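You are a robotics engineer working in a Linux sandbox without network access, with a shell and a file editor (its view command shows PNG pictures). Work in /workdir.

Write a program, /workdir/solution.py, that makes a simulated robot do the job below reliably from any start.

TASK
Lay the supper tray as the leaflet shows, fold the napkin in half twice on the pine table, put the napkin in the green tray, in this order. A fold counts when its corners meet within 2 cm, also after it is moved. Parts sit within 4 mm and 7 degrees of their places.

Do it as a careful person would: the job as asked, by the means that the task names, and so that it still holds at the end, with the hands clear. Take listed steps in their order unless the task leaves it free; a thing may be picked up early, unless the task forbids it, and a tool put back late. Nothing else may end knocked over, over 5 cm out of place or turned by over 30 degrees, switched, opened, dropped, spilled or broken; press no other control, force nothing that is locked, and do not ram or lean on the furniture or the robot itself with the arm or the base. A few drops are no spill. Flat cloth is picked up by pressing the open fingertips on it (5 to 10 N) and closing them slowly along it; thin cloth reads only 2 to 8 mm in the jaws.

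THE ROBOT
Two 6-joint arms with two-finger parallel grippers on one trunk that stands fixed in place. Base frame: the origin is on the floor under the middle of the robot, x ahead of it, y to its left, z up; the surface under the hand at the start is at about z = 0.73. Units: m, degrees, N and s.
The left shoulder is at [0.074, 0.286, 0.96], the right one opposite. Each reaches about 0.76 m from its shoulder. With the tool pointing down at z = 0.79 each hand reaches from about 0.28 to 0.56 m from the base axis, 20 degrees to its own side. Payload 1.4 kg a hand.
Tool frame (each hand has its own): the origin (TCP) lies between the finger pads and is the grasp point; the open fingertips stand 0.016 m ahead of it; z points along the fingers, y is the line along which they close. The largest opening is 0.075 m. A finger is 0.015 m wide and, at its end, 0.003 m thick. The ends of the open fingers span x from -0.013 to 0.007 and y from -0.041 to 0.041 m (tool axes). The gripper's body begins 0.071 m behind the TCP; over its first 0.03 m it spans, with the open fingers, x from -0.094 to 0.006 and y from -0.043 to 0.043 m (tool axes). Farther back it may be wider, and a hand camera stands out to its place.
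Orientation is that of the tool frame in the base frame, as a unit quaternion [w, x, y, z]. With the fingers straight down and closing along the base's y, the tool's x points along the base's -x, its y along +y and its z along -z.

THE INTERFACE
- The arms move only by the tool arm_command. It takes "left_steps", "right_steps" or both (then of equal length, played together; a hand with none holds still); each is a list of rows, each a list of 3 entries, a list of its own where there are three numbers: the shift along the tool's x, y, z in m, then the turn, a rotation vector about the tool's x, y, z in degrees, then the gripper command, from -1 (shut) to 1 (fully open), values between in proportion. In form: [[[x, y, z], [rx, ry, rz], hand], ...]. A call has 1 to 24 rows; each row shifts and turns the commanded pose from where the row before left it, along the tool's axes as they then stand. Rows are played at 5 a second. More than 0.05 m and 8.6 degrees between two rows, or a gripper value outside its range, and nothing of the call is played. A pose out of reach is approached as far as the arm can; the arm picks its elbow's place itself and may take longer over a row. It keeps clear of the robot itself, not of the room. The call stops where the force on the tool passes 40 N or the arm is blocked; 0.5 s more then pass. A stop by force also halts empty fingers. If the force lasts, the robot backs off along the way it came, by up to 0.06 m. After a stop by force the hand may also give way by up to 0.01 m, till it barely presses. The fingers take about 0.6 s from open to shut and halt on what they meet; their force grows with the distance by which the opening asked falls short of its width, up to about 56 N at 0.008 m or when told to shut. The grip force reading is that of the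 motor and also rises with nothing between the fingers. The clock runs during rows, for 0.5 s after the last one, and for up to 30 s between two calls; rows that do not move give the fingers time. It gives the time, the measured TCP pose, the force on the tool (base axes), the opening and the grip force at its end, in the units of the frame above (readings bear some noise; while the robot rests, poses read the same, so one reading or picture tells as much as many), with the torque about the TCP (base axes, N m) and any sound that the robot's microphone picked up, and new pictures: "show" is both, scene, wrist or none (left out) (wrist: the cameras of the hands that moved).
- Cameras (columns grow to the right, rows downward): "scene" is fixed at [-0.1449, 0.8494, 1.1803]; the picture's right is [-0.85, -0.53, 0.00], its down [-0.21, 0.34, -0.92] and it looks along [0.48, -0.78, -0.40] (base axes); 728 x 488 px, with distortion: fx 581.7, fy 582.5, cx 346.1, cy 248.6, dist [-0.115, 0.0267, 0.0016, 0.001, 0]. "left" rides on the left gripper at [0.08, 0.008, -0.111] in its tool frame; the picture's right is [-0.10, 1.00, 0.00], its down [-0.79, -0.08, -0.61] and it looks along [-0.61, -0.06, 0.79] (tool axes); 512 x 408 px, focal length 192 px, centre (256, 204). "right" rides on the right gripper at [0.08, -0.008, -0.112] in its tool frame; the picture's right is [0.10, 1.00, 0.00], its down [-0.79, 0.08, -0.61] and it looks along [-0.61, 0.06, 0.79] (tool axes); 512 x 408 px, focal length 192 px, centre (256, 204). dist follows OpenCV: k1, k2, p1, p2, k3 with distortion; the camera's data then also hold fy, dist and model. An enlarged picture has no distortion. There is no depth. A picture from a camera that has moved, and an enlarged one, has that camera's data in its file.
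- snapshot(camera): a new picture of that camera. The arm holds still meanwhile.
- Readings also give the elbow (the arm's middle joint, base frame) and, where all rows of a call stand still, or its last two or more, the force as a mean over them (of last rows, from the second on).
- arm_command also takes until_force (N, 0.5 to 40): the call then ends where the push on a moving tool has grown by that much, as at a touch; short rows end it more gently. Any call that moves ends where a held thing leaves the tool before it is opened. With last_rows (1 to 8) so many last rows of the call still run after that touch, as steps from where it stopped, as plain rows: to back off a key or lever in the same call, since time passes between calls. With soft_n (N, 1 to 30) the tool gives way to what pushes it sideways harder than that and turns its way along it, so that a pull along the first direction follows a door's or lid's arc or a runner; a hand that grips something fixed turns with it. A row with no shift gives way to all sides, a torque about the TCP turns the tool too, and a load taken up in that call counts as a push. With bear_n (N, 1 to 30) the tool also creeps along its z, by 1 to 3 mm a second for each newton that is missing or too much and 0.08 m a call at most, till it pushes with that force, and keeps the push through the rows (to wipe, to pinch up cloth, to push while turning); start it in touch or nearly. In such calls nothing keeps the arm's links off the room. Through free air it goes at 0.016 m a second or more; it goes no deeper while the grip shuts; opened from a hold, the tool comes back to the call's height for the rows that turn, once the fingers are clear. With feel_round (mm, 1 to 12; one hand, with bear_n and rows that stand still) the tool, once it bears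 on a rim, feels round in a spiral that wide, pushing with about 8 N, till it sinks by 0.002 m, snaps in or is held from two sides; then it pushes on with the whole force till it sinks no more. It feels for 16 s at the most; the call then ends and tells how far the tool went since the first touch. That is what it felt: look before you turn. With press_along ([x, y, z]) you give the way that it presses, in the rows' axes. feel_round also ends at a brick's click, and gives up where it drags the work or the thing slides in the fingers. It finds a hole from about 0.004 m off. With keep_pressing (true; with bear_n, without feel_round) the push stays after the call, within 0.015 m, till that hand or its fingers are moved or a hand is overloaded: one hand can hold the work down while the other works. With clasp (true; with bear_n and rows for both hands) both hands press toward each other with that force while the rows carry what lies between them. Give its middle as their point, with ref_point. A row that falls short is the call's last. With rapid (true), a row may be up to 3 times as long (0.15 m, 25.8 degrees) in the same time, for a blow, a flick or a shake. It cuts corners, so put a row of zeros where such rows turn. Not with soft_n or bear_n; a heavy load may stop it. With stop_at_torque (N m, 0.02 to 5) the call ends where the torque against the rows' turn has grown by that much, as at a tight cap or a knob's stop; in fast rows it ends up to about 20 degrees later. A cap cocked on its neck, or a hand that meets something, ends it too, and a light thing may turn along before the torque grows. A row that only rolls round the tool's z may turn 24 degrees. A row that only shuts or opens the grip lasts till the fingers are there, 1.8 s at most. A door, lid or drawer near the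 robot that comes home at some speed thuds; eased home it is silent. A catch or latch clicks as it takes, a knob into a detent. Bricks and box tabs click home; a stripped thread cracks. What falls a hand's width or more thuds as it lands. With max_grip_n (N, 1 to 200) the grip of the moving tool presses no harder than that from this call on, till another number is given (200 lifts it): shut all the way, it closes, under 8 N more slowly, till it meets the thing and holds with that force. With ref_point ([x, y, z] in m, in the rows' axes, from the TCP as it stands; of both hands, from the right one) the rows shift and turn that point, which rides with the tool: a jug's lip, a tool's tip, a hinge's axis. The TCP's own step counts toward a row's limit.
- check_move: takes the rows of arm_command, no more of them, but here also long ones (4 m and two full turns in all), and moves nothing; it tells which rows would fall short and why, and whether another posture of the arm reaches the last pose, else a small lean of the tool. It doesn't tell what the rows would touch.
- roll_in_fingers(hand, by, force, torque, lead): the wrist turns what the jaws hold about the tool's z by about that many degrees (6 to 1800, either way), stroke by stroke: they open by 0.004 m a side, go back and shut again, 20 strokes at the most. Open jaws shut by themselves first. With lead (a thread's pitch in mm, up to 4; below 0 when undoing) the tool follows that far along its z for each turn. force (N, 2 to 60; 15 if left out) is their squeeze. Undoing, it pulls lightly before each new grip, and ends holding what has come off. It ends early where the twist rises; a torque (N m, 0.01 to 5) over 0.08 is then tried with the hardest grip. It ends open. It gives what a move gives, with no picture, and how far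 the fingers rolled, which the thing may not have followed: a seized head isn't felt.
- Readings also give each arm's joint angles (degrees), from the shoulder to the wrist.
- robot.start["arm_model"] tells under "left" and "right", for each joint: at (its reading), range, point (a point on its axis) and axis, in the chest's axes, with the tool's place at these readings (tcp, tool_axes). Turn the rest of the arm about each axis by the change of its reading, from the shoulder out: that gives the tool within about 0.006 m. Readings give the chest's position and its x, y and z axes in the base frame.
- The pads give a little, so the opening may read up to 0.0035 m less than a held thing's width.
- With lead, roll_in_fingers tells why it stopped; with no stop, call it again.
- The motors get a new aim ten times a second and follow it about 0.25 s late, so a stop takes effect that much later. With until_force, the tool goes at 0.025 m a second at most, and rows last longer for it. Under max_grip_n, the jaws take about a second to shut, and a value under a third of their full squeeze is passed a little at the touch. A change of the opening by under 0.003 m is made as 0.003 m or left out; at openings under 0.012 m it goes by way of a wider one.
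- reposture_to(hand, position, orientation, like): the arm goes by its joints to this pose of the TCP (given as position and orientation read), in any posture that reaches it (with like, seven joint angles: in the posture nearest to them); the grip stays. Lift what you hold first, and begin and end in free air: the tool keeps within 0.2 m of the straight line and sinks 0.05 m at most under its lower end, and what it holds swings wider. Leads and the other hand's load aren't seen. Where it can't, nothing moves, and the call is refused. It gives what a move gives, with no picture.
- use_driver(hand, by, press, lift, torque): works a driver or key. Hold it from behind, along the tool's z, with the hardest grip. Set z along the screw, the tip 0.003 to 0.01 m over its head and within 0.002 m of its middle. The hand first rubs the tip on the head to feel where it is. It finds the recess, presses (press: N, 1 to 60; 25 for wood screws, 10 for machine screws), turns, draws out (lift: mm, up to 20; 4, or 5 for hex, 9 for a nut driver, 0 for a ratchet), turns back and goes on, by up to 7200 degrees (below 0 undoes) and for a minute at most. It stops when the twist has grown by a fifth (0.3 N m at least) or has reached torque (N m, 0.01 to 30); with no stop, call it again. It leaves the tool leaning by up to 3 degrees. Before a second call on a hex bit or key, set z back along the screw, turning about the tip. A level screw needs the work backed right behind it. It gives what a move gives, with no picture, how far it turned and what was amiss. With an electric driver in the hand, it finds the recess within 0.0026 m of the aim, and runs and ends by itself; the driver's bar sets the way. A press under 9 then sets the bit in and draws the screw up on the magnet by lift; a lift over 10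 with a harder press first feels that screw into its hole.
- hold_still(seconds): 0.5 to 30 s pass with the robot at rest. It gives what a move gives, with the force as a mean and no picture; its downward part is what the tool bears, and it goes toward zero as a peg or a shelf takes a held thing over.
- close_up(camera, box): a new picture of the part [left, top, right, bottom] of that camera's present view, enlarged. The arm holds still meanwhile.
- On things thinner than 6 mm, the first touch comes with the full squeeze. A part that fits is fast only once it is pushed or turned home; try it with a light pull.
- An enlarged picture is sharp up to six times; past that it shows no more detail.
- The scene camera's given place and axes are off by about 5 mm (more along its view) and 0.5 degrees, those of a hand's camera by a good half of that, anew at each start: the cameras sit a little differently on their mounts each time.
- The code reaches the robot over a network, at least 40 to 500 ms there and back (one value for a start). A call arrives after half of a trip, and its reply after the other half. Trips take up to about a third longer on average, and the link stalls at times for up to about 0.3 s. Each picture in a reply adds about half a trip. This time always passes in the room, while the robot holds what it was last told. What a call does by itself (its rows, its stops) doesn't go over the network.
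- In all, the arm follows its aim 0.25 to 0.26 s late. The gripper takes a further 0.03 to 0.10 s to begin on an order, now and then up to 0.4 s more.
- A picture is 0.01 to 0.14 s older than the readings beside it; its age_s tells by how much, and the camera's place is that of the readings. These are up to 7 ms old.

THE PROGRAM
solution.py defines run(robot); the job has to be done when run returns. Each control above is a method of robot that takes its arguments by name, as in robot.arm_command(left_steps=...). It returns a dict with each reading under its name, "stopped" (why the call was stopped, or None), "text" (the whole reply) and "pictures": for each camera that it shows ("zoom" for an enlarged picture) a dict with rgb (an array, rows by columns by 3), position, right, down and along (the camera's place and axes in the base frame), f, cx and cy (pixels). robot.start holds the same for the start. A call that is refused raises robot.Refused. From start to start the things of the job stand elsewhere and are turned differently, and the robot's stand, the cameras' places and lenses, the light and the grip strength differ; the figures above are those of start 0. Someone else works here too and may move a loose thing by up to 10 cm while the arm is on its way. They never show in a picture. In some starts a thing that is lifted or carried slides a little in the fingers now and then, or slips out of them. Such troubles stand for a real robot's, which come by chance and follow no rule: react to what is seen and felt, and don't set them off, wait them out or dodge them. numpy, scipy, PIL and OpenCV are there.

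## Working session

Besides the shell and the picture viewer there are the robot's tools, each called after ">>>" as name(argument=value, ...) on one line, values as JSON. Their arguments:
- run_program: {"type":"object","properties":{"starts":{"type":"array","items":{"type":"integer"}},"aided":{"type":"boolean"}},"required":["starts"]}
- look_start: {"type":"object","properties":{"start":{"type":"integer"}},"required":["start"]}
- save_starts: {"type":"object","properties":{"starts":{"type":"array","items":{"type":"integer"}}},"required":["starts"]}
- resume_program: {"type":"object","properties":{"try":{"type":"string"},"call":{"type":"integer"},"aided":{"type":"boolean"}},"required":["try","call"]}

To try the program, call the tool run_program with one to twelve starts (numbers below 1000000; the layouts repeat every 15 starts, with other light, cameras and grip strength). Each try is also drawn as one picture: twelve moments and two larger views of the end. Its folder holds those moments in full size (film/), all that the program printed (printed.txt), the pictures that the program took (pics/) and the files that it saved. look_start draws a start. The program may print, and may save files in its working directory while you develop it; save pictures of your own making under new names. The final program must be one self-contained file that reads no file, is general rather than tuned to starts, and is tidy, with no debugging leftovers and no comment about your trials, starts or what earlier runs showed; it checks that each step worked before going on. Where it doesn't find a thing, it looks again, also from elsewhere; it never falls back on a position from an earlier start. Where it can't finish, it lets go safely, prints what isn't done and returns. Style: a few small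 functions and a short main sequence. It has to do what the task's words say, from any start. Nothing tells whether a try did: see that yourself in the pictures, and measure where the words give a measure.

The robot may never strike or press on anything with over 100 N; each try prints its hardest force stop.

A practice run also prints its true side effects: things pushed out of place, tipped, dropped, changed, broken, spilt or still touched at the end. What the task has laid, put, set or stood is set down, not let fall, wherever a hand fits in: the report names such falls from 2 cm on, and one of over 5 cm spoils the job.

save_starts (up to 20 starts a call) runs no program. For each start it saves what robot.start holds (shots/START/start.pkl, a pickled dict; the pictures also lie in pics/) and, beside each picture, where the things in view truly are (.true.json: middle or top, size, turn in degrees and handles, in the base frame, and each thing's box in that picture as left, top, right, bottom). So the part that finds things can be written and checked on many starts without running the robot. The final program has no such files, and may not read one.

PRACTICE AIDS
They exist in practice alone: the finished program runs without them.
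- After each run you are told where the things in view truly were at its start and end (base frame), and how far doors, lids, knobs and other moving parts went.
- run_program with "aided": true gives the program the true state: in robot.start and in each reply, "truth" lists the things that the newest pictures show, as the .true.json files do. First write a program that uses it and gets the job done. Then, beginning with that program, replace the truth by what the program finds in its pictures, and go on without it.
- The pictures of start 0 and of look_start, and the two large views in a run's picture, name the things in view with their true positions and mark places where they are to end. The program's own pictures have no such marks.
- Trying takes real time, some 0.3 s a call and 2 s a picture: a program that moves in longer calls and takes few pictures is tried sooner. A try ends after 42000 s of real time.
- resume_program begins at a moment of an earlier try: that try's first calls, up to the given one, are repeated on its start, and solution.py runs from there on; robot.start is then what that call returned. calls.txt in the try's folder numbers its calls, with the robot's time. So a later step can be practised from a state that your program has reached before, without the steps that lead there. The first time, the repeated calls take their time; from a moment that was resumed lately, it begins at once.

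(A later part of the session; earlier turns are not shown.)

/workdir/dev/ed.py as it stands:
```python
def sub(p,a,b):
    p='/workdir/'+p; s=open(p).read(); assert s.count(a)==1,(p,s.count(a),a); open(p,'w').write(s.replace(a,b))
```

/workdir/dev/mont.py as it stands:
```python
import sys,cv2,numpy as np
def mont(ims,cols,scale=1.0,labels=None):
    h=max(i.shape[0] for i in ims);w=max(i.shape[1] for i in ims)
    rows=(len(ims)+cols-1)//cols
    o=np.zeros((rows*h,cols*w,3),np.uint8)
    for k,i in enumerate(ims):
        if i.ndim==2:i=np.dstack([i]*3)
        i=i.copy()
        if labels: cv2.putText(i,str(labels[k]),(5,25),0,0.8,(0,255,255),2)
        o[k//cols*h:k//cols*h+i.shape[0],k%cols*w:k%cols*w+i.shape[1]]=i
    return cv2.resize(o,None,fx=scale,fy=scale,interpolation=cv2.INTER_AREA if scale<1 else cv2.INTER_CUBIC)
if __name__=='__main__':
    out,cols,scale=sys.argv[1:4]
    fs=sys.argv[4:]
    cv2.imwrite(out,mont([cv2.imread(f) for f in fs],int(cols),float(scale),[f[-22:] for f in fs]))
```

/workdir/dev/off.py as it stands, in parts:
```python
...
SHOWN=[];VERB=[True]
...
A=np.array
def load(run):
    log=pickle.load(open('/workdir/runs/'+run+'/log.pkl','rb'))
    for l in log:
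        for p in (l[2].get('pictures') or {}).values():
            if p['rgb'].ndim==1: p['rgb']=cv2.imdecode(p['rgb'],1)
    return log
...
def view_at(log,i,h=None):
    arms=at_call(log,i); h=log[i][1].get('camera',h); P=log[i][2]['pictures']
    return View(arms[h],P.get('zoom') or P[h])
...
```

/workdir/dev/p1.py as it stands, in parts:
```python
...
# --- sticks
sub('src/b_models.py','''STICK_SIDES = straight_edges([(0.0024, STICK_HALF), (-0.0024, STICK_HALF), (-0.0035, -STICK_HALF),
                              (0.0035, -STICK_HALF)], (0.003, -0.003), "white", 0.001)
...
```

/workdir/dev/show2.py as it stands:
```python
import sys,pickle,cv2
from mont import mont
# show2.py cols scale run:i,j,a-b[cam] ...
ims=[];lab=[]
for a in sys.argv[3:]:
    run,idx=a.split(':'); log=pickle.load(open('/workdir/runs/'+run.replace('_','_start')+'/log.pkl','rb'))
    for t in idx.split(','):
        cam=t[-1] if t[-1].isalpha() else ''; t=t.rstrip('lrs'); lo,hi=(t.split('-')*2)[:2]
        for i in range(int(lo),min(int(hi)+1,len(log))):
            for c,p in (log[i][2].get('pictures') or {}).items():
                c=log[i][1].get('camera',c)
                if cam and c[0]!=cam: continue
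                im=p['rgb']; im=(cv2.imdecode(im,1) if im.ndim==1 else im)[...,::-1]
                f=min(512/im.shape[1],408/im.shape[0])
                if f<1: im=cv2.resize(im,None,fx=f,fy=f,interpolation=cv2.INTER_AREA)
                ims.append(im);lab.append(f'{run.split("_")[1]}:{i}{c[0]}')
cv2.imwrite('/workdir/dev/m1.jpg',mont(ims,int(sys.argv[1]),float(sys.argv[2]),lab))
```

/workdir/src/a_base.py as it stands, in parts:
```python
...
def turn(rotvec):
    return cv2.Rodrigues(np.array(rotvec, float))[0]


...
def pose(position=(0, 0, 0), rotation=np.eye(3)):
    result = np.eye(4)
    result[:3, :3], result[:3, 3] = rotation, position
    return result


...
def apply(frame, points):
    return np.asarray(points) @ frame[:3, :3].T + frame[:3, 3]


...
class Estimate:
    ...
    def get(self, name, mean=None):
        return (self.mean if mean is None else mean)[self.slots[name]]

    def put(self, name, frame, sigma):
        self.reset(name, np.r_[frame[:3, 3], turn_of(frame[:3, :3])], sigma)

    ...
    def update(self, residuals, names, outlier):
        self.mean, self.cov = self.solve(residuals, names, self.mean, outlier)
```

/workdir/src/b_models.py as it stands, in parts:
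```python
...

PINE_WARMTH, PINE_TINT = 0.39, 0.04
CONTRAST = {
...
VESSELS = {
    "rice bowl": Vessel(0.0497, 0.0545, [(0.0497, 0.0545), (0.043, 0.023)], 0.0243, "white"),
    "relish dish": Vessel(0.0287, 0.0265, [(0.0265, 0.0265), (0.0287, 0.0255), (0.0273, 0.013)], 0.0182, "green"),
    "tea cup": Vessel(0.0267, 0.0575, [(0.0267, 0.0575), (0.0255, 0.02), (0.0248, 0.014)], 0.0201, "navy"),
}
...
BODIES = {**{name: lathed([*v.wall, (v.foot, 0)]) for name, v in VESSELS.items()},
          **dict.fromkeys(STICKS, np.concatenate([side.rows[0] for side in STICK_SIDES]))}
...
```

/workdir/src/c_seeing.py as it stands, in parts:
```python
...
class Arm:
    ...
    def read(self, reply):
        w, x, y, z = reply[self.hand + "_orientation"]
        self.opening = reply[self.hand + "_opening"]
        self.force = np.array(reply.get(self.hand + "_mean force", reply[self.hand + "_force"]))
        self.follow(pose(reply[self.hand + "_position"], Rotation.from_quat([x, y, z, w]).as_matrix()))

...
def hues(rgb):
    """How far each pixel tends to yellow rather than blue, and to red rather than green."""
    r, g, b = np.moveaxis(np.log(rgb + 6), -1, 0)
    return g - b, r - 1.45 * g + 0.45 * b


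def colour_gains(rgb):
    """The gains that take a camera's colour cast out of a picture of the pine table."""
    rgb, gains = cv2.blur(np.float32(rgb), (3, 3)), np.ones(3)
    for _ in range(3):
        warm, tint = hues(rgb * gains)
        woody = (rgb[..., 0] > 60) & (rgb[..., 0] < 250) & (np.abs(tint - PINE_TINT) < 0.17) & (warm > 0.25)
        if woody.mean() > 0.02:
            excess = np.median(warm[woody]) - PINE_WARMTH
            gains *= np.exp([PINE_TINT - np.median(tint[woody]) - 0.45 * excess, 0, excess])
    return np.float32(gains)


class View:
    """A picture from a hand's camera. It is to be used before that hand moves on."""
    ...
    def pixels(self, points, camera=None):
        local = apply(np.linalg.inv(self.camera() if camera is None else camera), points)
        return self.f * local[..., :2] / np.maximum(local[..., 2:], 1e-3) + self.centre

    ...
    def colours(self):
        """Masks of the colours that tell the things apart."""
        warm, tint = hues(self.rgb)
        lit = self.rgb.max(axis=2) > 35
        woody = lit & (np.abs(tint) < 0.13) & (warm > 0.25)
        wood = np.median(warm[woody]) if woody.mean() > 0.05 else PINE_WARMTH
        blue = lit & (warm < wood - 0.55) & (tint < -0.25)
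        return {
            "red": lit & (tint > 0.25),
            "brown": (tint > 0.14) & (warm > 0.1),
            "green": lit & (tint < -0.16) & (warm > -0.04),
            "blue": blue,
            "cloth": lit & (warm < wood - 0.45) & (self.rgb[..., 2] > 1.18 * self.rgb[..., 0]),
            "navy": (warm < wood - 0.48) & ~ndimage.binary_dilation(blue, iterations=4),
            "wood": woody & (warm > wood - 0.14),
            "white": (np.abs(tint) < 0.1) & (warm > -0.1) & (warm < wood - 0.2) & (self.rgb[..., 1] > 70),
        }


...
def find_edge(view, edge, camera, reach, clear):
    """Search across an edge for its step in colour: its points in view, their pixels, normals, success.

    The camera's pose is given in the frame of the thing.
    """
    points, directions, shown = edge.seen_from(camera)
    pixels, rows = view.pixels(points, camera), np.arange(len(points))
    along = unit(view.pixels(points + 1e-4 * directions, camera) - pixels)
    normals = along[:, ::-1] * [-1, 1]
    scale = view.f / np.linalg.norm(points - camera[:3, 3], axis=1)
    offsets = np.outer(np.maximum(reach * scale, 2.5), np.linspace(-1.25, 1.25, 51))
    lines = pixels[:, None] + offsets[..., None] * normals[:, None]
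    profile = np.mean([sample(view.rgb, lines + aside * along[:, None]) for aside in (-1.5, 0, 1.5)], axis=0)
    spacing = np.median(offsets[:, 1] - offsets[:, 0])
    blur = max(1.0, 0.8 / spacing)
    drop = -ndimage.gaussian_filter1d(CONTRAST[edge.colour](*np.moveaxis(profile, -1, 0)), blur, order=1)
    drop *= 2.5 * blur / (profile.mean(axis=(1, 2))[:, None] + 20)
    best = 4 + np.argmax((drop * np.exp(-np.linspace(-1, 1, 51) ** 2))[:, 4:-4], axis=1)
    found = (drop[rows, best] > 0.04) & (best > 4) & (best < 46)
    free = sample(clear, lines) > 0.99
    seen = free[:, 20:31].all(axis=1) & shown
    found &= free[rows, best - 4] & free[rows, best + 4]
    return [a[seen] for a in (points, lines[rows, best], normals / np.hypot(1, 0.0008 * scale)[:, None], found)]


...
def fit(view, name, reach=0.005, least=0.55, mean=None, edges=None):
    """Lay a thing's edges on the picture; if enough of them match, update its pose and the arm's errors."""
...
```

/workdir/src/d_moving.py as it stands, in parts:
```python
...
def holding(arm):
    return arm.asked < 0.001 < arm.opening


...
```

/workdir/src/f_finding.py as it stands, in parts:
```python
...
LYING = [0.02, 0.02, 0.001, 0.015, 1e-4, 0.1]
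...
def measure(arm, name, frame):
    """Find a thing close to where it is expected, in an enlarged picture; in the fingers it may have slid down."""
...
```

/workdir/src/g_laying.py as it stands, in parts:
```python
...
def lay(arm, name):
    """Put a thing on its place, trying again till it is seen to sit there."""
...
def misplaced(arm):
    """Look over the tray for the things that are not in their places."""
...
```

```bash
cd /workdir; grep -n -E "spot|chopstick|spread|stand" runs/032_start148/out.txt | cut -c1-190 | head -70
```

```text
42:   stand [ 0.48   0.244  0.09  20.   ]
50:   spot rice bowl 0.69 0.58 [ 0.528 -0.18 ]
53:   spot relish dish 0.78 0.59 [ 0.566 -0.31 ]
56:   spot tea cup 0.61 0.12 [ 0.52  -0.424]
235:   NOTE spread [24.  0. -9.] gain 22 slack 1 [1, 2] 
252:   NOTE spread [ 2.  0. -2.] gain 2 slack 2 [0, 2] 
258:   spot first chopstick [ 0.646  0.226  0.084 24.   ]
260:   fit r first chopstick 88 82 62 0.11 arm [ 0.  0. -0.] [-0. -0.  0.] at [0.2276 0.0831 0.7471] [ 0.2 -0.  24. ]
261:   fit r first chopstick 24 24 24 0.0 arm [-0.  0.  0.] [-0. -0.  0.] at [0.2276 0.0831 0.7471] [ 0.2 -0.  24. ]
262:   off first chopstick [  4.  371.3  -5.9] 0.2
270:   plan first chopstick 2.34 tilt 10 spins 10 0
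276:   fit r first chopstick 67 67 67 0.15 arm [ 0.1 -0.   0.2] [-0. -0. -0.] at [0.2237 0.0821 0.7469] [ 0.1  0.  23.7]
277:   fit r first chopstick 24 24 24 0.04 arm [-0.  0.  0.] [-0. -0.  0.] at [0.2237 0.0821 0.7469] [ 0.1  0.  23.7]
281:   fit r first chopstick 67 66 66 0.09 arm [ 0.  -0.   0.2] [-0. -0. -0.] at [0.2234 0.0828 0.7467] [ 0.1  0.  23.7]
282:   fit r first chopstick 24 24 24 0.08 arm [-0.  0. -0.] [-0. -0.  0.] at [0.2234 0.0828 0.7467] [ 0.1  0.  23.7]
288:   ERR first chopstick est-true [-3.9  2.9 -0.4] true-place [  3.5 368.   -6. ] tilt 0.1 0 yaw 23.8 114.0
314:   fit r first chopstick 49 49 49 0.0 arm [ 0.   0.2 -0. ] [ 0.  0. -0.] at [ 0.225  -0.2859  0.7981] [-0.3 -0.6 -0.1]
315:   fit r first chopstick 24 24 24 0.0 arm [0. 0. 0.] [-0.  0. -0.] at [ 0.225  -0.2859  0.7981] [-0.3 -0.6 -0.1]
316:   ERR first chopstick est-true [ 0.6 -0.9 -2.9] true-place [ 1.5  3.  48. ] tilt 0.7 3 yaw 0.0 90.0
324:   fit r first chopstick 48 48 48 0.09 arm [ 0.  0. -0.] [ 0. -0. -0.] at [ 0.2241 -0.2883  0.7697] [-0.2 -0.5 -0.1]
325:   fit r first chopstick 24 24 24 0.04 arm [-0. -0. -0.] [-0. -0.  0.] at [ 0.2241 -0.2883  0.7697] [-0.2 -0.5 -0.1]
326:   ERR first chopstick est-true [ 0.8 -0.3 -2.3] true-place [ 0.5  0.  19. ] tilt 0.5 3 yaw 0.1 90.0
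336:   ERR first chopstick est-true [ 1.8 -1.3 14.7] true-place [-0.5  1.   2. ] tilt 0.5 4 yaw 0.1 90.0
343:   fit r first chopstick 60 60 60 0.12 arm [ 0. -0. -0.] [ 0.  0. -0.] at [ 0.2226 -0.2872  0.7532] [-0.1  0.  -0.1]
344:   fit r first chopstick 24 24 24 0.08 arm [-0.  0. -0.] [-0. -0.  0.] at [ 0.2226 -0.2872  0.7532] [-0.1  0.  -0.1]
345:   off first chopstick [-0.3  0.8  0.1] 0.1
350:   spot second chopstick [ 0.554  0.262  0.102 24.   ]
352:   fit r second chopstick 88 62 61 0.06 arm [ 0. -0. -0.] [ 0. -0.  0.] at [0.2641 0.0994 0.747 ] [-0.   0.  23.8]
353:   fit r second chopstick 88 62 61 0.07 arm [-0.  0. -0.] [ 0. -0.  0.] at [0.2641 0.0995 0.747 ] [ 0.   0.  23.8]
354:   fit r second chopstick 88 40 37 0.01 arm [-0.  -0.1  0.3] [-0.  0. -0.] at [0.2676 0.0914 0.7467] [-0.4 -0.  23.6]
355:   fit r second chopstick 88 34 32 0.02 arm [-0.   0.2 -0.4] [ 0. -0.  0.] at [0.2592 0.1106 0.7474] [ 0.6  0.  24. ]
361:   spot second chopstick [ 0.549  0.264  0.1   24.   ]
363:   fit r second chopstick 88 61 60 0.1 arm [-0.  -0.1  0.3] [0. 0. 0.] at [0.2658 0.1    0.7467] [-0.6 -0.  23.4]
364:   fit r second chopstick 88 61 60 0.12 arm [-0.1 -0.1  0.3] [0. 0. 0.] at [0.2658 0.1001 0.7467] [-0.6 -0.  23.4]
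365:   fit r second chopstick 88 42 27 0.67 arm [-0. -0.  0.] [-0.  0.  0.] at [0.2669 0.0924 0.747 ] [ 0.1 -0.  22.3]
366:   fit r second chopstick 52 27 25 0.0 arm [-0.3  0.1  0.2] [0. 0. 0.] at [0.2839 0.0578 0.7469] [-0.2 -0.  23.6]
371:   spot second chopstick [ 0.552  0.262  0.102 24.   ]
373:   fit r second chopstick 88 56 49 0.16 arm [-0.  0.  0.] [0. 0. 0.] at [0.2719 0.082  0.747 ] [-0.  -0.  23.8]
374:   fit r second chopstick 88 46 38 0.06 arm [-0.   0.  -0.2] [ 0. -0.  0.] at [0.2663 0.0947 0.7473] [ 0.3  0.  24. ]
375:   fit r second chopstick 88 58 51 0.16 arm [-0.  -0.1  0.4] [-0.  0. -0.] at [0.2721 0.0817 0.7466] [-0.5 -0.  23.7]
376:   fit r second chopstick 86 51 49 0.01 arm [-0.   0.  -0.1] [ 0. -0.  0.] at [0.2641 0.0996 0.7471] [ 0.1  0.  23.9]
381:   spot second chopstick [ 0.294  0.292  0.03  30.   ]
386:   spot second chopstick [ 0.523  0.264  0.096 24.   ]
388:   fit r second chopstick 86 34 34 0.0 arm [ 0.1 -0.5  0.5] [0.1 0.  0. ] at [0.2711 0.1048 0.733 ] [-1.6 -0.  23.2]
389:   fit r second chopstick 87 59 59 0.07 arm [ 0.1 -0.3  0.3] [0.1 0.  0. ] at [0.2685 0.11   0.7332] [-1.1 -0.  23.5]
390:   fit r second chopstick 87 27 27 0.01 arm [-0. -0.  0.] [0. 0. 0.] at [0.2757 0.0924 0.7335] [-0.   0.  24.1]
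391:   fit r second chopstick 86 30 29 0.0 arm [-0. -0.  0.] [0. 0. 0.] at [0.2664 0.1134 0.7335] [-0.  -0.  24.1]
397:   spot second chopstick [ 0.501  0.176 -0.332 14.   ]
411:<run_path>.Failed: the second chopstick was not found
415:FINAL   ERR first chopstick est-true [ 1.3 -0.2  0.1] true-place [-1.5  1.   0. ] tilt 0.1 0 yaw 0.1 90.0
416:FINAL   ERR second chopstick est-true [-47.8 -39.4 -19.5] true-place [-13.   1.   0.] tilt 0.0 0 yaw 14.1 90.0
424:   NOTE spread [ 1.  0. -2.] gain 2 slack 0 [1, 3] 
```

```bash
cd /workdir/dev; sed -n 346,372p ../runs/032_start148/out.txt | grep '^#' | cut -c1-100; python3 show2.py 3 1 032_145:0-4r,0s
```

```text
#179 t=211.2   r13 [0.261 0.043 0.929] F[-0.9, -3.3, -0.7] o=75.1 g=0
#180 snapshot {'camera': 'right'}
#181 close_up {'camera': 'right', 'box': [200, 79, 325, 180]}
#183 t=216.9   r5 [ 0.266 -0.018  0.927] F[-0.3, -1.4, -0.7] o=75.1 g=0
#184 snapshot {'camera': 'right'}
#185 close_up {'camera': 'right', 'box': [234, 123, 347, 197]}
#187 t=222.5   r5 [0.262 0.069 0.932] F[-1.5, -2.3, -0.8] o=75.1 g=0
#188 snapshot {'camera': 'right'}
#189 close_up {'camera': 'right', 'box': [177, 24, 320, 156]}
```

View /workdir/dev/m1.jpg

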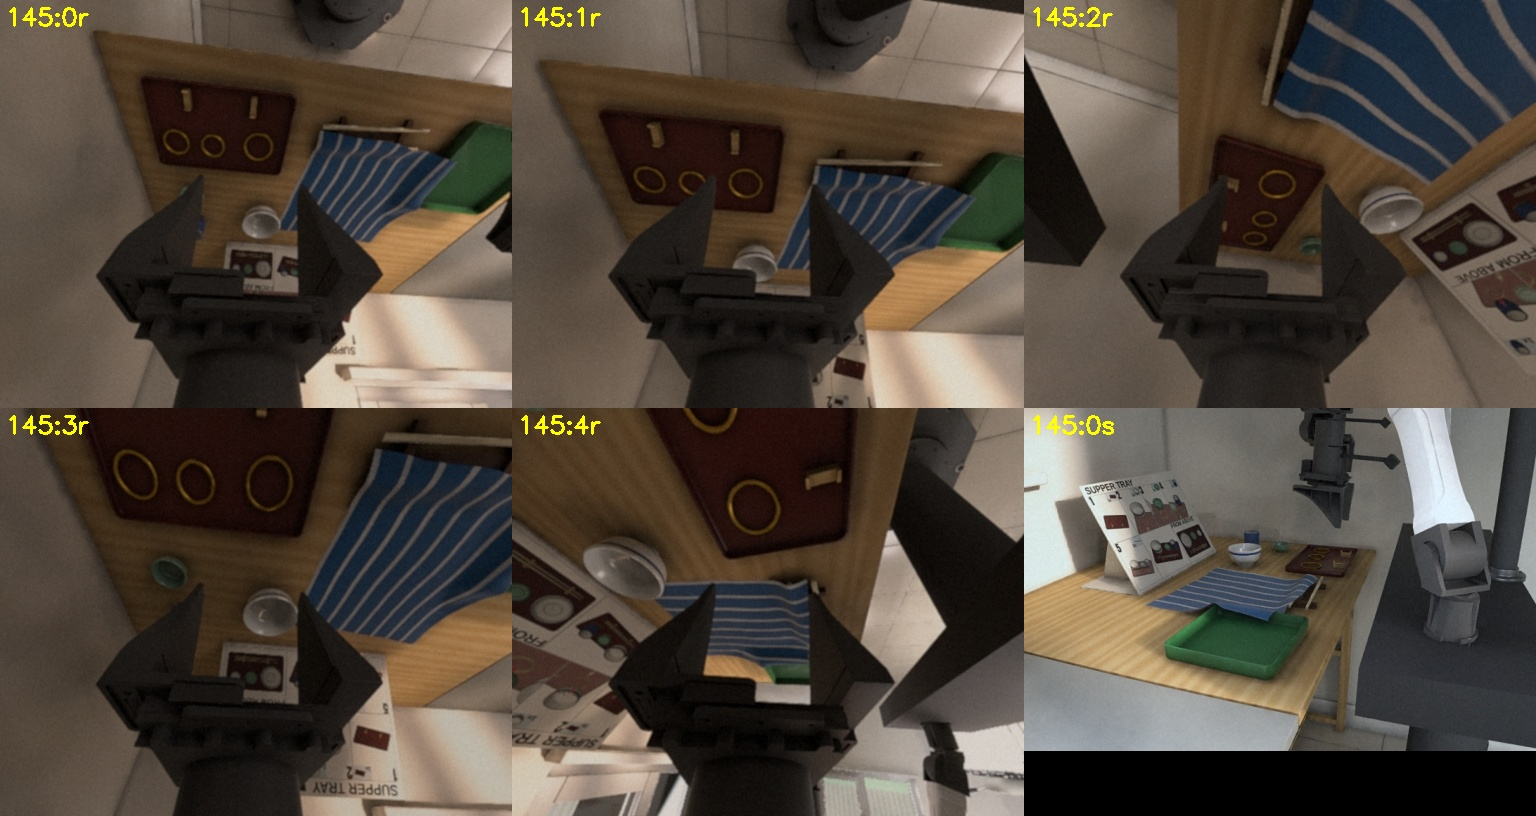

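```bash
cd /workdir/dev; cat > t40.py <<'E'
exec(open("off.py").read())
log=load('032_start145')
im=log[0][2]['pictures']['right']['rgb']
g=colour_gains(im); print(g)
b=cv2.blur(np.float32(im),(7,7))
for n,(x,y) in dict(tray=(220,110),wood=(220,65),wood2=(350,100),wall=(60,200),floor=(450,40),blue=(345,170),green=(480,170)).items():
    c=b[y,x]; print(n,c.round(),np.round(hues(c),2),np.round(hues(c*g),2))
E
python3 t40.py; ls ../shots | wc -l; ls ../runs | wc -l; python3 show2.py 3 1 032_148:180-189
```

```text
[0.9291 1.     1.0515]
tray [39. 16. 13.] [0.17 0.63] [0.13 0.58]
wood [80. 59. 36.] [0.43 0.09] [0.38 0.04]
wood2 [78. 58. 36.] [0.43 0.08] [0.38 0.03]
wall [89. 78. 67.] [0.14 0.06] [0.09 0.01]
floor [140. 124. 110.] [0.12 0.06] [0.07 0.01]
blue [37. 50. 64.] [-0.23 -0.15] [-0.28 -0.2 ]
green [45. 69. 42.] [ 0.46 -0.6 ] [ 0.41 -0.65]
26
161
```

View /workdir/dev/m1.jpg

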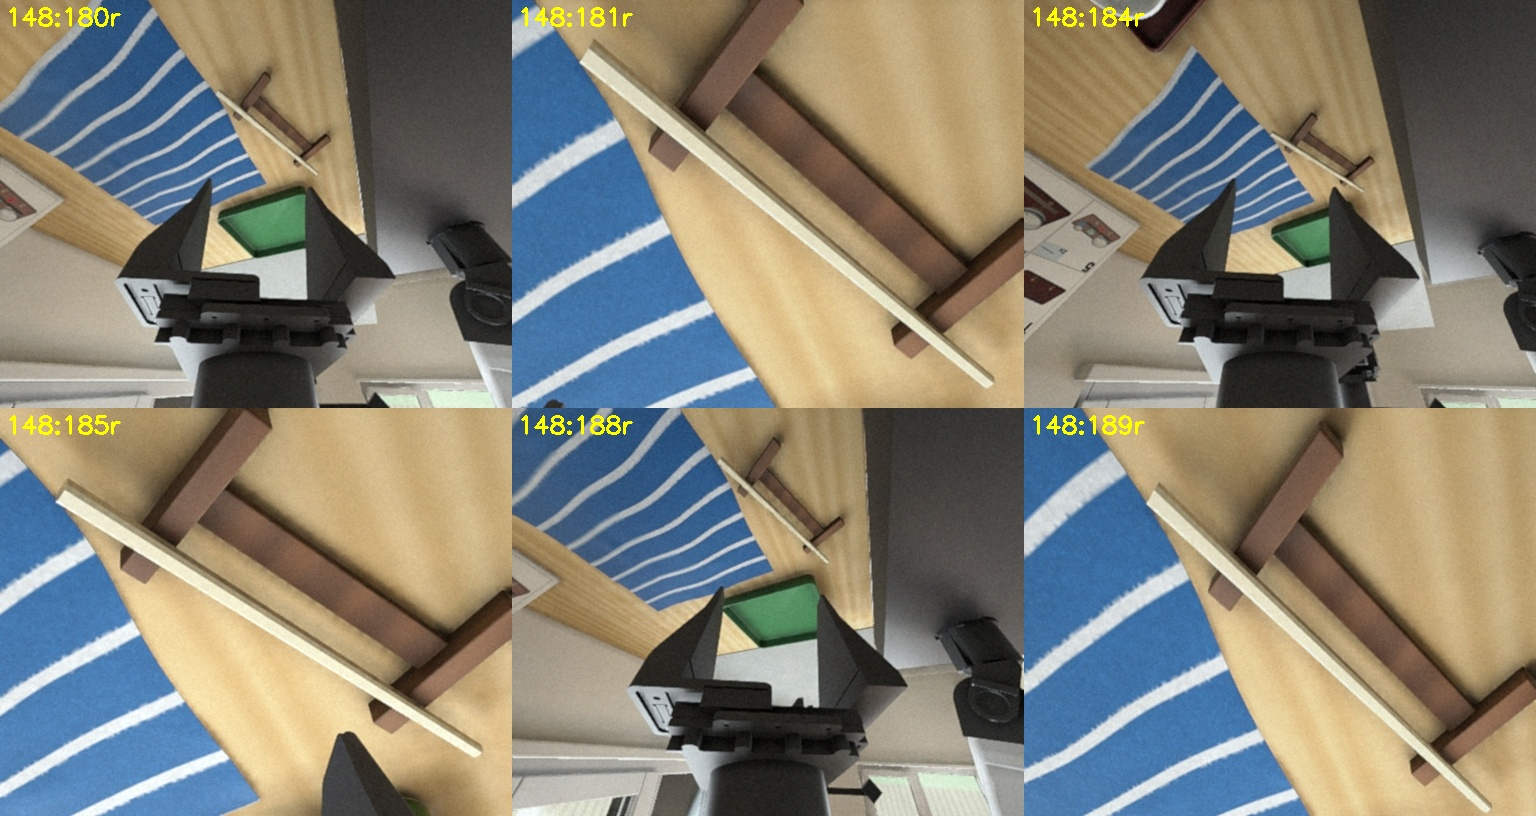

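```bash
cd /workdir/dev
cat > t41.py <<'E'
exec(open("off.py").read())
from PIL import Image
seen=set(); rows=[]
for f in sorted(glob.glob('/workdir/runs/*/pics/000_right.png')+glob.glob('/workdir/shots/*/pics/*right.png')):
    s=f.split('/')[3].split('start')[-1]
    if s in seen: continue
    seen.add(s)
    for h in ('right','left'):
        im=np.array(Image.open(f.replace('right',h)).convert('RGB')); g=colour_gains(im); b=cv2.blur(np.float32(im),(3,3))*g
        w,t=hues(b); woody=(b[...,0]>35)&(abs(t-.04)<.12)&(w>.25)
        blue=(w<-.1)&(t<-.12)&(b[...,2]>30)
        if woody.sum()<100 or blue.sum()<100: continue
        rows.append((int(s),h=='left',*g[[0,2]],*np.quantile(b[...,1][woody],(.1,.5,.9)),np.median(w[blue]),np.median(t[blue])))
R=A(rows); print(len(R)); np.set_printoptions(precision=2)
print(np.quantile(R,(0,.02,.1,.5,.9,.98,1),axis=0)); print(R[np.argsort(R[:,5])[:12]])
E
python3 t41.py
```

```text
182
[[  0.     0.     0.86   0.88  43.67  57.67 107.    -0.35  -0.35]
 [  1.62   0.     0.93   0.92  51.4   75.36 116.14  -0.32  -0.33]
 [  9.     0.     0.96   0.94  59.44  87.9  128.64  -0.32  -0.3 ]
 [ 57.     0.5    1.     0.99  72.89 108.   162.67  -0.29  -0.25]
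 [138.     1.     1.04   1.04  88.54 130.53 194.38  -0.27  -0.21]
 [147.38   1.     1.06   1.07  94.93 139.73 209.42  -0.26  -0.19]
 [149.     1.     1.09   1.09 105.56 155.33 229.67  -0.25  -0.17]]
[[145.     0.     0.93   1.05  43.67  57.67 119.22  -0.31  -0.22]
 [145.     1.     0.98   0.99  48.67  68.11 125.22  -0.28  -0.21]
 [ 46.     0.     1.01   1.03  46.33  72.67 116.56  -0.3   -0.28]
 [ 11.     0.     0.94   1.04  53.78  75.22 107.56  -0.3   -0.2 ]
 [ 53.     1.     0.95   1.03  49.33  75.44 126.89  -0.32  -0.31]
 [108.     1.     0.97   1.01  53.67  76.67 130.56  -0.33  -0.34]
 [  2.     1.     0.94   1.03  55.89  78.89 165.    -0.3   -0.25]
 [ 92.     0.     0.99   1.01  57.78  79.11 121.33  -0.3   -0.26]
 [ 46.     1.     0.96   1.07  52.67  80.22 145.22  -0.29  -0.3 ]
 [119.     0.     0.99   0.95  62.    80.78 107.    -0.3   -0.27]
 [117.     0.     0.98   0.96  56.93  81.11 121.44  -0.28  -0.22]
 [ 99.     0.     1.02   0.93  58.11  81.22 116.    -0.27  -0.21]]
```

```bash
cd /workdir/dev; cat > t42.py <<'E'
exec(open("off.py").read())
import re
VERB[0]=False
# hue statistics of napkin and cup
for d in sorted(glob.glob('/workdir/runs/03[012]_*')):
    run=d.split('/')[-1]; log=load(run); out=open(d+'/out.txt').read().split('\n')
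    n=0
    for l in out:
        m=re.match(r'#(\d+)',l)
        if m: n=int(m[1])
        if 'fit r tea cup' in l and log[n][0]=='close_up':
            v=view_at(log,n); e=pickle.loads(log[n+1][3])[0]; c=e['mean'][e['slots']['tea cup']]
            mask=np.zeros(v.rgb.shape[:2],np.uint8); cv2.fillConvexPoly(mask,cv2.convexHull(np.int32(v.pixels(apply(pose(c[:3]),BODIES['tea cup'])))),1)
            w,t=hues(v.rgb); k=(mask>0)&(w<-.1)
            im=log[0][2]['pictures']['left']['rgb']; W,T=hues(cv2.GaussianBlur(im*colour_gains(im),(0,0),.7)); K=(W<-.2)&(im[...,2]>40)
            print(run,'cup',k.sum(),np.quantile(t[k],(.02,.1,.5)).round(2),'napkin',np.quantile(T[K],(.1,.5,.9,.98)).round(2)); break
E
python3 t42.py
```

```text
030_start106 cup 15628 [-0.04 -0.02  0.05] napkin [-0.38 -0.31 -0.18  0.01]
030_start107 cup 18996 [-0.08 -0.02  0.05] napkin [-0.34 -0.25 -0.14  0.01]
030_start108 cup 22222 [-0.03  0.01  0.06] napkin [-0.4  -0.33 -0.17 -0.  ]
030_start110 cup 29605 [-0.06 -0.    0.03] napkin [-0.33 -0.24 -0.13  0.01]
030_start111 cup 11091 [-0.07 -0.05  0.  ] napkin [-0.38 -0.26 -0.1   0.04]
030_start112 cup 26427 [-0.04 -0.    0.04] napkin [-0.35 -0.26 -0.15 -0.11]
030_start114 cup 16272 [-0.05 -0.02  0.07] napkin [-0.31 -0.22 -0.12  0.03]
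030_start115 cup 19153 [-0.2  -0.05  0.01] napkin [-0.3  -0.21 -0.14 -0.11]
030_start118 cup 26614 [-0.06  0.    0.07] napkin [-0.35 -0.28 -0.14  0.03]
030_start119 cup 23758 [-0.07 -0.02  0.04] napkin [-0.32 -0.22 -0.12  0.05]
030_start124 cup 18840 [-0.07 -0.03  0.02] napkin [-0.29 -0.22 -0.14 -0.02]
030_start132 cup 14902 [-0.06 -0.02  0.04] napkin [-0.39 -0.3  -0.18  0.01]
032_start136 cup 11959 [-0.05 -0.02  0.02] napkin [-0.38 -0.32 -0.21  0.02]
032_start137 cup 19888 [-0.1  -0.03  0.04] napkin [-0.35 -0.27 -0.16 -0.05]
032_start138 cup 24322 [-0.05 -0.    0.03] napkin [-0.35 -0.29 -0.15 -0.01]
032_start139 cup 17404 [-0.06 -0.02  0.04] napkin [-0.28 -0.19 -0.12  0.02]
032_start140 cup 29337 [-0.07 -0.01  0.02] napkin [-0.29 -0.21 -0.13  0.  ]
032_start141 cup 8761 [-0.05 -0.04 -0.01] napkin [-0.36 -0.26 -0.12  0.05]
032_start142 cup 23796 [-0.03  0.01  0.05] napkin [-0.34 -0.25 -0.14 -0.01]
032_start144 cup 13953 [-0.06 -0.02  0.07] napkin [-0.3  -0.21 -0.13  0.05]
032_start147 cup 15376 [-0.05 -0.02  0.05] napkin [-0.36 -0.29 -0.16  0.02]
032_start148 cup 23593 [-0.06 -0.    0.07] napkin [-0.36 -0.3  -0.18  0.02]
032_start149 cup 23158 [-0.07 -0.03  0.05] napkin [-0.31 -0.22 -0.1   0.06]
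```

```bash
cd /workdir/dev; cp -r ../src ../dev/src_032; python3 - <<'E'
from ed import sub
sub('src/c_seeing.py','''    """The gains that take a camera's colour cast out of a picture of the pine table."""
    rgb, gains = cv2.blur(np.float32(rgb), (3, 3)), np.ones(3)
    for _ in range(3):
        warm, tint = hues(rgb * gains)
        woody = (rgb[..., 0] > 60) & (rgb[..., 0] < 250) & (np.abs(tint - PINE_TINT) < 0.17) & (warm > 0.25)
        if woody.mean() > 0.02:
            excess = np.median(warm[woody]) - PINE_WARMTH
            gains *= np.exp([PINE_TINT - np.median(tint[woody]) - 0.45 * excess, 0, excess])
''','''    """The gains that take a camera's colour cast and dimness out of a picture of the pine table."""
    rgb, gains = cv2.blur(np.float32(rgb), (3, 3)), np.ones(3)
    for _ in range(3):
        warm, tint = hues(rgb * gains)
        woody = (rgb[..., 0] > 45) & (rgb[..., 0] < 250) & (np.abs(tint - PINE_TINT) < 0.17) & (warm > 0.25)
        if woody.mean() > 0.02:
            excess = np.median(warm[woody]) - PINE_WARMTH
            gains *= np.exp([PINE_TINT - np.median(tint[woody]) - 0.45 * excess, 0, excess])
            gains *= max(1, PINE_LIGHT / np.median(rgb[woody, 1])) / gains[1]
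''')
sub('src/b_models.py','PINE_WARMTH, PINE_TINT = 0.39, 0.04','PINE_WARMTH, PINE_TINT, PINE_LIGHT = 0.39, 0.04, 115')
sub('src/c_seeing.py','lit = self.rgb.max(axis=2) > 35','lit = self.rgb.max(axis=2) > 30')
sub('src/c_seeing.py','blue = lit & (warm < wood - 0.55) & (tint < -0.25)','blue = ndimage.binary_opening(lit & (warm < wood - 0.52) & (tint < -0.16))')
sub('src/c_seeing.py','''    best = 4 + np.argmax((drop * np.exp(-np.linspace(-1, 1, 51) ** 2))[:, 4:-4], axis=1)
    found = (drop[rows, best] > 0.04) & (best > 4) & (best < 46)
''','''    merit = drop * np.exp(-np.linspace(-1, 1, 51) ** 2)
    peaks = (merit == ndimage.maximum_filter1d(merit, 5)) & (drop > 0.04)
    best = 5 + np.argmax((merit * peaks)[:, 5:-5], axis=1)
    found = peaks[rows, best]
''')
E
cat > reg.py <<'E'
"""reg.py GLOB : redo all spots and measures of these runs with the present sources"""
exec(open("off.py").read())
import re,types
VERB[0]=False
L=[]
def TRACE(kind,*a):
    if kind=='fit': L.append((a[1],len(a[5]),int(a[5].sum()),int(a[6])))
    elif kind=='spot': L.append(a)
def state_view(log,n,h='right'):
    e,st,_=pickle.loads(log[min(n+1,len(log)-1)][3]); v=view_at(log,n,h); a=v.arm; a.gains=colour_gains(log[0][2]['pictures'][a.hand]['rgb'])
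    if log[n][0]=='snapshot': a.estimate.__dict__.update(e)
    P=log[n][2]['pictures']; return View(a,P.get('zoom') or P[a.hand]),e
tot=[0,0,0,0]
for d in sorted(glob.glob('/workdir/runs/'+sys.argv[1])):
    run=d.split('/')[-1]; log=load(run); out=open(d+'/out.txt').read().split('\n'); n=snap=0; by={}
    for l in out:
        m=re.match(r'#(\d+)',l)
        if m:
            n=int(m[1])
            if log[n][0]=='snapshot': snap=n
        m=re.match(r'\s+spot (\w+ \w+) (.*)',l)
        if m:
            v,_=state_view(log,snap); L.clear(); name=m[1]; f=(spot_vessel if name in VESSELS else spot_stick)(v,name)
            old=[float(x) for x in re.findall(r'-?\d+\.\d*',m[2])]; new=np.hstack(L[0][1:]); tot[0]+=1
            xy=slice(2,4) if name in VESSELS else slice(1,3); thr=.35 if name in VESSELS else .3
            if (old[0]>thr)!=(new[0]>thr) or (old[0]>thr and np.abs(new[xy]-old[xy]).max()>.008): tot[1]+=1; print(run,snap,'SPOT',name,old,new)
        m=re.match(r'\s+fit r (\w+ \w+) (\d+) (\d+) (\d+) .* at \[(.*)\] \[(.*)\]',l)
        if m and log[n][0]=='close_up' and m[1]!='green tray': by.setdefault(n,[]).append(m)
    for n,ms in by.items():
        v,e=state_view(log,n); name=ms[0][1]; c=e['mean'][e['slots'][name]]; sd=np.sqrt(e['cov'][e['slots'][name][0],e['slots'][name][0]])
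        was=not any(abs(sd-s)<1e-9 for s in (.02,.01,.003)); glance=lambda *a:v; L.clear()
        ok=measure(v.arm,name,pose(c[:3]+[.001,-.001,0],turn(c[3:]))); dd=(v.arm.estimate.get(name)-c)[:3]*1e3; tot[2]+=1
        if ok!=was or (ok and abs(dd).max()>1.5) or not ok: tot[3]+=1; print(run,n,name,'held' if holding(v.arm) else '',was,'->',ok,dd.round(1),[x[1:] for x in L][:3])
print(tot)
E
(python3 reg.py '032_start13*' > r1.txt 2>&1 &  python3 reg.py '032_start14*' > r2.txt 2>&1; wait); cat r1.txt r2.txt
```

```text
032_start136 215 first chopstick  False -> False [ 1. -1.  0.] [(49, 49, 49), (53, 49, 49), (49, 49, 49)]
032_start136 216 second chopstick  False -> False [ 1. -1.  0.] [(51, 51, 51), (55, 51, 51), (70, 51, 51)]
032_start137 236 first chopstick  False -> False [ 1. -1.  0.] [(48, 48, 48), (51, 49, 49), (53, 49, 49)]
032_start137 237 second chopstick  False -> False [ 1. -1.  0.] [(51, 51, 51), (53, 50, 50), (57, 46, 45)]
032_start138 221 first chopstick  False -> False [ 1. -1.  0.] [(49, 49, 49), (51, 48, 48), (49, 49, 49)]
032_start138 222 second chopstick  False -> False [ 1. -1.  0.] [(51, 51, 51), (55, 51, 51), (51, 51, 51)]
032_start139 105 tea cup  False -> False [ 1. -1.  0.] [(78, 30, 19), (78, 30, 19)]
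032_start139 118 tea cup  False -> False [ 1. -1.  0.] [(76, 22, 14), (76, 16, 9)]
032_start139 123 tea cup  False -> False [ 1. -1.  0.] [(74, 27, 17), (78, 24, 11)]
032_start139 139 tea cup  False -> False [ 1. -1.  0.] [(77, 31, 19), (77, 30, 16)]
032_start139 330 first chopstick  False -> False [ 1. -1.  0.] [(49, 49, 48), (51, 49, 47), (41, 35, 35)]
032_start139 331 second chopstick  False -> False [ 1. -1.  0.] [(51, 51, 51), (53, 51, 48), (51, 51, 51)]
[28, 0, 162, 12]
032_start140 64 relish dish held False -> False [ 1. -1.  0.] [(48, 40, 37), (48, 40, 37), (59, 14, 11)]
032_start140 68 relish dish held False -> False [ 1. -1.  0.] [(47, 43, 37), (47, 43, 37), (63, 19, 16)]
032_start140 99 tea cup held True -> False [ 1. -1.  0.] [(85, 67, 67), (92, 71, 62), (95, 59, 48)]
032_start140 201 first chopstick  False -> False [ 1. -1.  0.] [(47, 47, 47), (48, 42, 41), (53, 43, 43)]
032_start140 202 second chopstick  False -> False [ 1. -1.  0.] [(51, 51, 51), (53, 49, 49), (78, 49, 49)]
032_start141 63 relish dish held False -> False [ 1. -1.  0.] [(46, 33, 33), (46, 33, 33)]
032_start141 238 first chopstick  False -> False [ 1. -1.  0.] [(47, 47, 47), (51, 48, 48), (53, 48, 48)]
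032_start141 239 second chopstick  False -> False [ 1. -1.  0.] [(51, 51, 51), (53, 49, 49), (50, 43, 43)]
032_start142 158 second chopstick  True -> False [ 1. -1.  0.] [(88, 71, 58), (88, 71, 58), (88, 71, 58)]
032_start142 208 first chopstick  False -> False [ 1. -1.  0.] [(47, 47, 47), (51, 48, 48), (53, 49, 49)]
032_start142 209 second chopstick  False -> False [ 1. -1.  0.] [(50, 50, 50), (53, 49, 49), (55, 44, 44)]
032_start144 206 first chopstick  False -> False [ 1. -1.  0.] [(45, 45, 45), (49, 46, 46), (45, 45, 45)]
032_start144 207 second chopstick  False -> False [ 1. -1.  0.] [(49, 49, 49), (51, 48, 48), (51, 44, 44)]
032_start147 156 first chopstick held True -> True [ 0.5 -0.3  1.5] [(49, 49, 49), (24, 24, 24)]
032_start147 160 first chopstick held True -> True [ 0.3 -0.2  1.7] [(49, 49, 49), (24, 24, 24)]
032_start147 226 first chopstick  False -> False [ 1. -1.  0.] [(48, 48, 48), (51, 49, 49), (54, 49, 48)]
032_start147 227 second chopstick  False -> False [ 1. -1.  0.] [(51, 51, 51), (53, 51, 51), (54, 45, 45)]
032_start148 192 SPOT second chopstick [0.294, 0.292, 0.03, 30.0] [ 0.315  0.318 -0.038  4.   ]
032_start148 181 second chopstick  False -> False [ 1. -1.  0.] [(88, 62, 61), (88, 62, 61), (88, 37, 36)]
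032_start148 185 second chopstick  False -> False [ 1. -1.  0.] [(88, 61, 60), (88, 61, 60), (88, 39, 32)]
032_start148 189 second chopstick  False -> False [ 1. -1.  0.] [(88, 55, 44), (88, 46, 38), (88, 58, 51)]
032_start148 196 second chopstick  False -> False [ 1. -1.  0.] [(86, 34, 33), (87, 59, 59), (86, 27, 26)]
032_start149 10 rice bowl  False -> True [ 1.5 -1.3  0. ] [(31, 31, 23), (31, 31, 31)]
032_start149 223 first chopstick  False -> False [ 1. -1.  0.] [(47, 47, 47), (49, 43, 43), (53, 47, 47)]
032_start149 224 second chopstick  False -> False [ 1. -1.  0.] [(49, 49, 49), (53, 47, 47), (49, 49, 49)]
[43, 1, 244, 24]
```

```bash
cd /workdir/dev
cat > t43.py <<'E'
exec(open("off.py").read())
for run,n,name in (('032_start148',181,'second chopstick'),('032_start142',158,'second chopstick'),('032_start142',208,'first chopstick'),('032_start139',118,'tea cup')):
    log=load(run); v=view_at(log,n); e=pickle.loads(log[n+1][3])[0]; c=e['mean'][e['slots'][name]]; est=v.arm.estimate
    est.put(name,pose(c[:3],turn(c[3:])),LYING); print(fit(v,name,.006,.7))
log=load('032_start139')
for n in (100,103,105,117):
    for p in log[n][2].get('pictures',{}).values(): SHOWN.append(cv2.resize(p['rgb'][...,::-1],None,fx=2,fy=2))
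cv2.imwrite('m1.jpg',mont([cv2.resize(i,(512,408)) for i in SHOWN],3,1,['']*len(SHOWN)))
E
python3 t43.py; grep -n -B22 -A12 "did not get round" ../runs/032_start139/out.txt | cut -c1-170
```

```text
   fit second chopstick 88 62 61 0.06
False
   fit second chopstick 88 71 58 0.17
False
   fit first chopstick 47 47 47 0.33
True
   fit tea cup 75 15 10 0.89
False
166-   fit r tray 100 98 98 0.11 arm [ 0.5  0.5 -0.5] [-0.  -0.1 -0. ] at [ 0.3832 -0.3366  0.73  ] [-0.   0.   0.5]
167-#74 close_up {'camera': 'right', 'box': [204, 120, 309, 216]}
168-   fit r relish dish 48 48 48 0.0 arm [-0.  -0.1 -0. ] [-0.  0. -0.] at [ 0.4134 -0.3511  0.7353] [0.3 0.2 0.5]
169-   off relish dish [0.  3.3 0.3] 0.4
170-   off tea cup [242.6  60.3  -4.9] 0.3
171-#75 t=87.2   r2 [ 0.415 -0.358  0.809] F[0.1, 0.7, -0.3] o=74.9 g=0
172-   plan tea cup 2.11 tilt 30 spins -30 -30
173-   way 0 0.5 0.0 0.012
174-#79 t=91.9   r13 [ 0.654 -0.372  0.832] F[-3.9, -0.3, -0.4] o=74.9 g=0
175-#80 snapshot {'camera': 'right'}
176-#81 close_up {'camera': 'right', 'box': [209, 72, 321, 192]}
177-   fit r tea cup 75 75 75 0.09 arm [-0.7  0.  -3.6] [0.1 0.3 0. ] at [ 0.662  -0.3664  0.7305] [-0.2 -0.6  0. ]
178-#82 t=93.4   r3 [ 0.668 -0.37   0.831] F[-1.6, 0.0, 0.7] o=74.9 g=0
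179-   steer [ 4.8 -1.8  9.4]
180-#83 close_up {'camera': 'right', 'box': [201, 62, 321, 191]}
181-   fit r tea cup 76 76 76 0.18 arm [ 0.3 -0.1  1.3] [ 0. -0. -0.] at [ 0.6597 -0.3649  0.7301] [-0.   0.2  0. ]
182-#84 t=95.1   r5 [ 0.659 -0.367  0.8  ] F[3.6, 0.2, -0.2] o=74.9 g=0
183-   steer [-2.4 -0.7 -1.6]
184-#85 t=96.1   r2 [ 0.663 -0.367  0.796] F[-1.8, -0.6, 0.9] o=74.9 g=0
185-   steer [ 2.  -0.3  6.6]
186-#86 snapshot {'camera': 'right'}
187-   ERR tea cup est-true [ 3.4  2.6 -0.2] true-place [243.   61.   -4.7] tilt 0.2 0 yaw -0.5 129.0
188:Trying the tea cup again: the fingers did not get round the tea cup
189-#87 t=98.0   r6 [ 0.663 -0.364  0.849] F[-2.2, 0.4, -0.5] o=74.9 g=0
190-   way 0 0.5 0.0 0.012
191-#89 t=99.7   r5 [ 0.593 -0.349  0.929] F[1.8, -0.2, -0.5] o=74.9 g=0
192-#90 snapshot {'camera': 'right'}
193-   spot tea cup 0.62 0.12 [ 0.64  -0.366]
194-#91 close_up {'camera': 'right', 'box': [212, 66, 284, 151]}
195-   fit r tea cup 75 75 75 0.09 arm [-0.2  0.   1. ] [-0.  -0.1  0. ] at [ 0.6526 -0.3687  0.7298] [0.  0.1 0. ]
196-   off tea cup [239.3  59.8  -5.2] 0.1
197-#92 t=101.1   r2 [ 0.594 -0.349  0.931] F[2.5, -0.2, -0.2] o=74.9 g=0
198-   plan tea cup 2.06 tilt 30 spins -45 -45
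199-   way 0 0.5 0.0 0.012
200-#96 t=104.8   r8 [ 0.649 -0.372  0.824] F[-3.4, 0.7, -1.2] o=74.9 g=0
```

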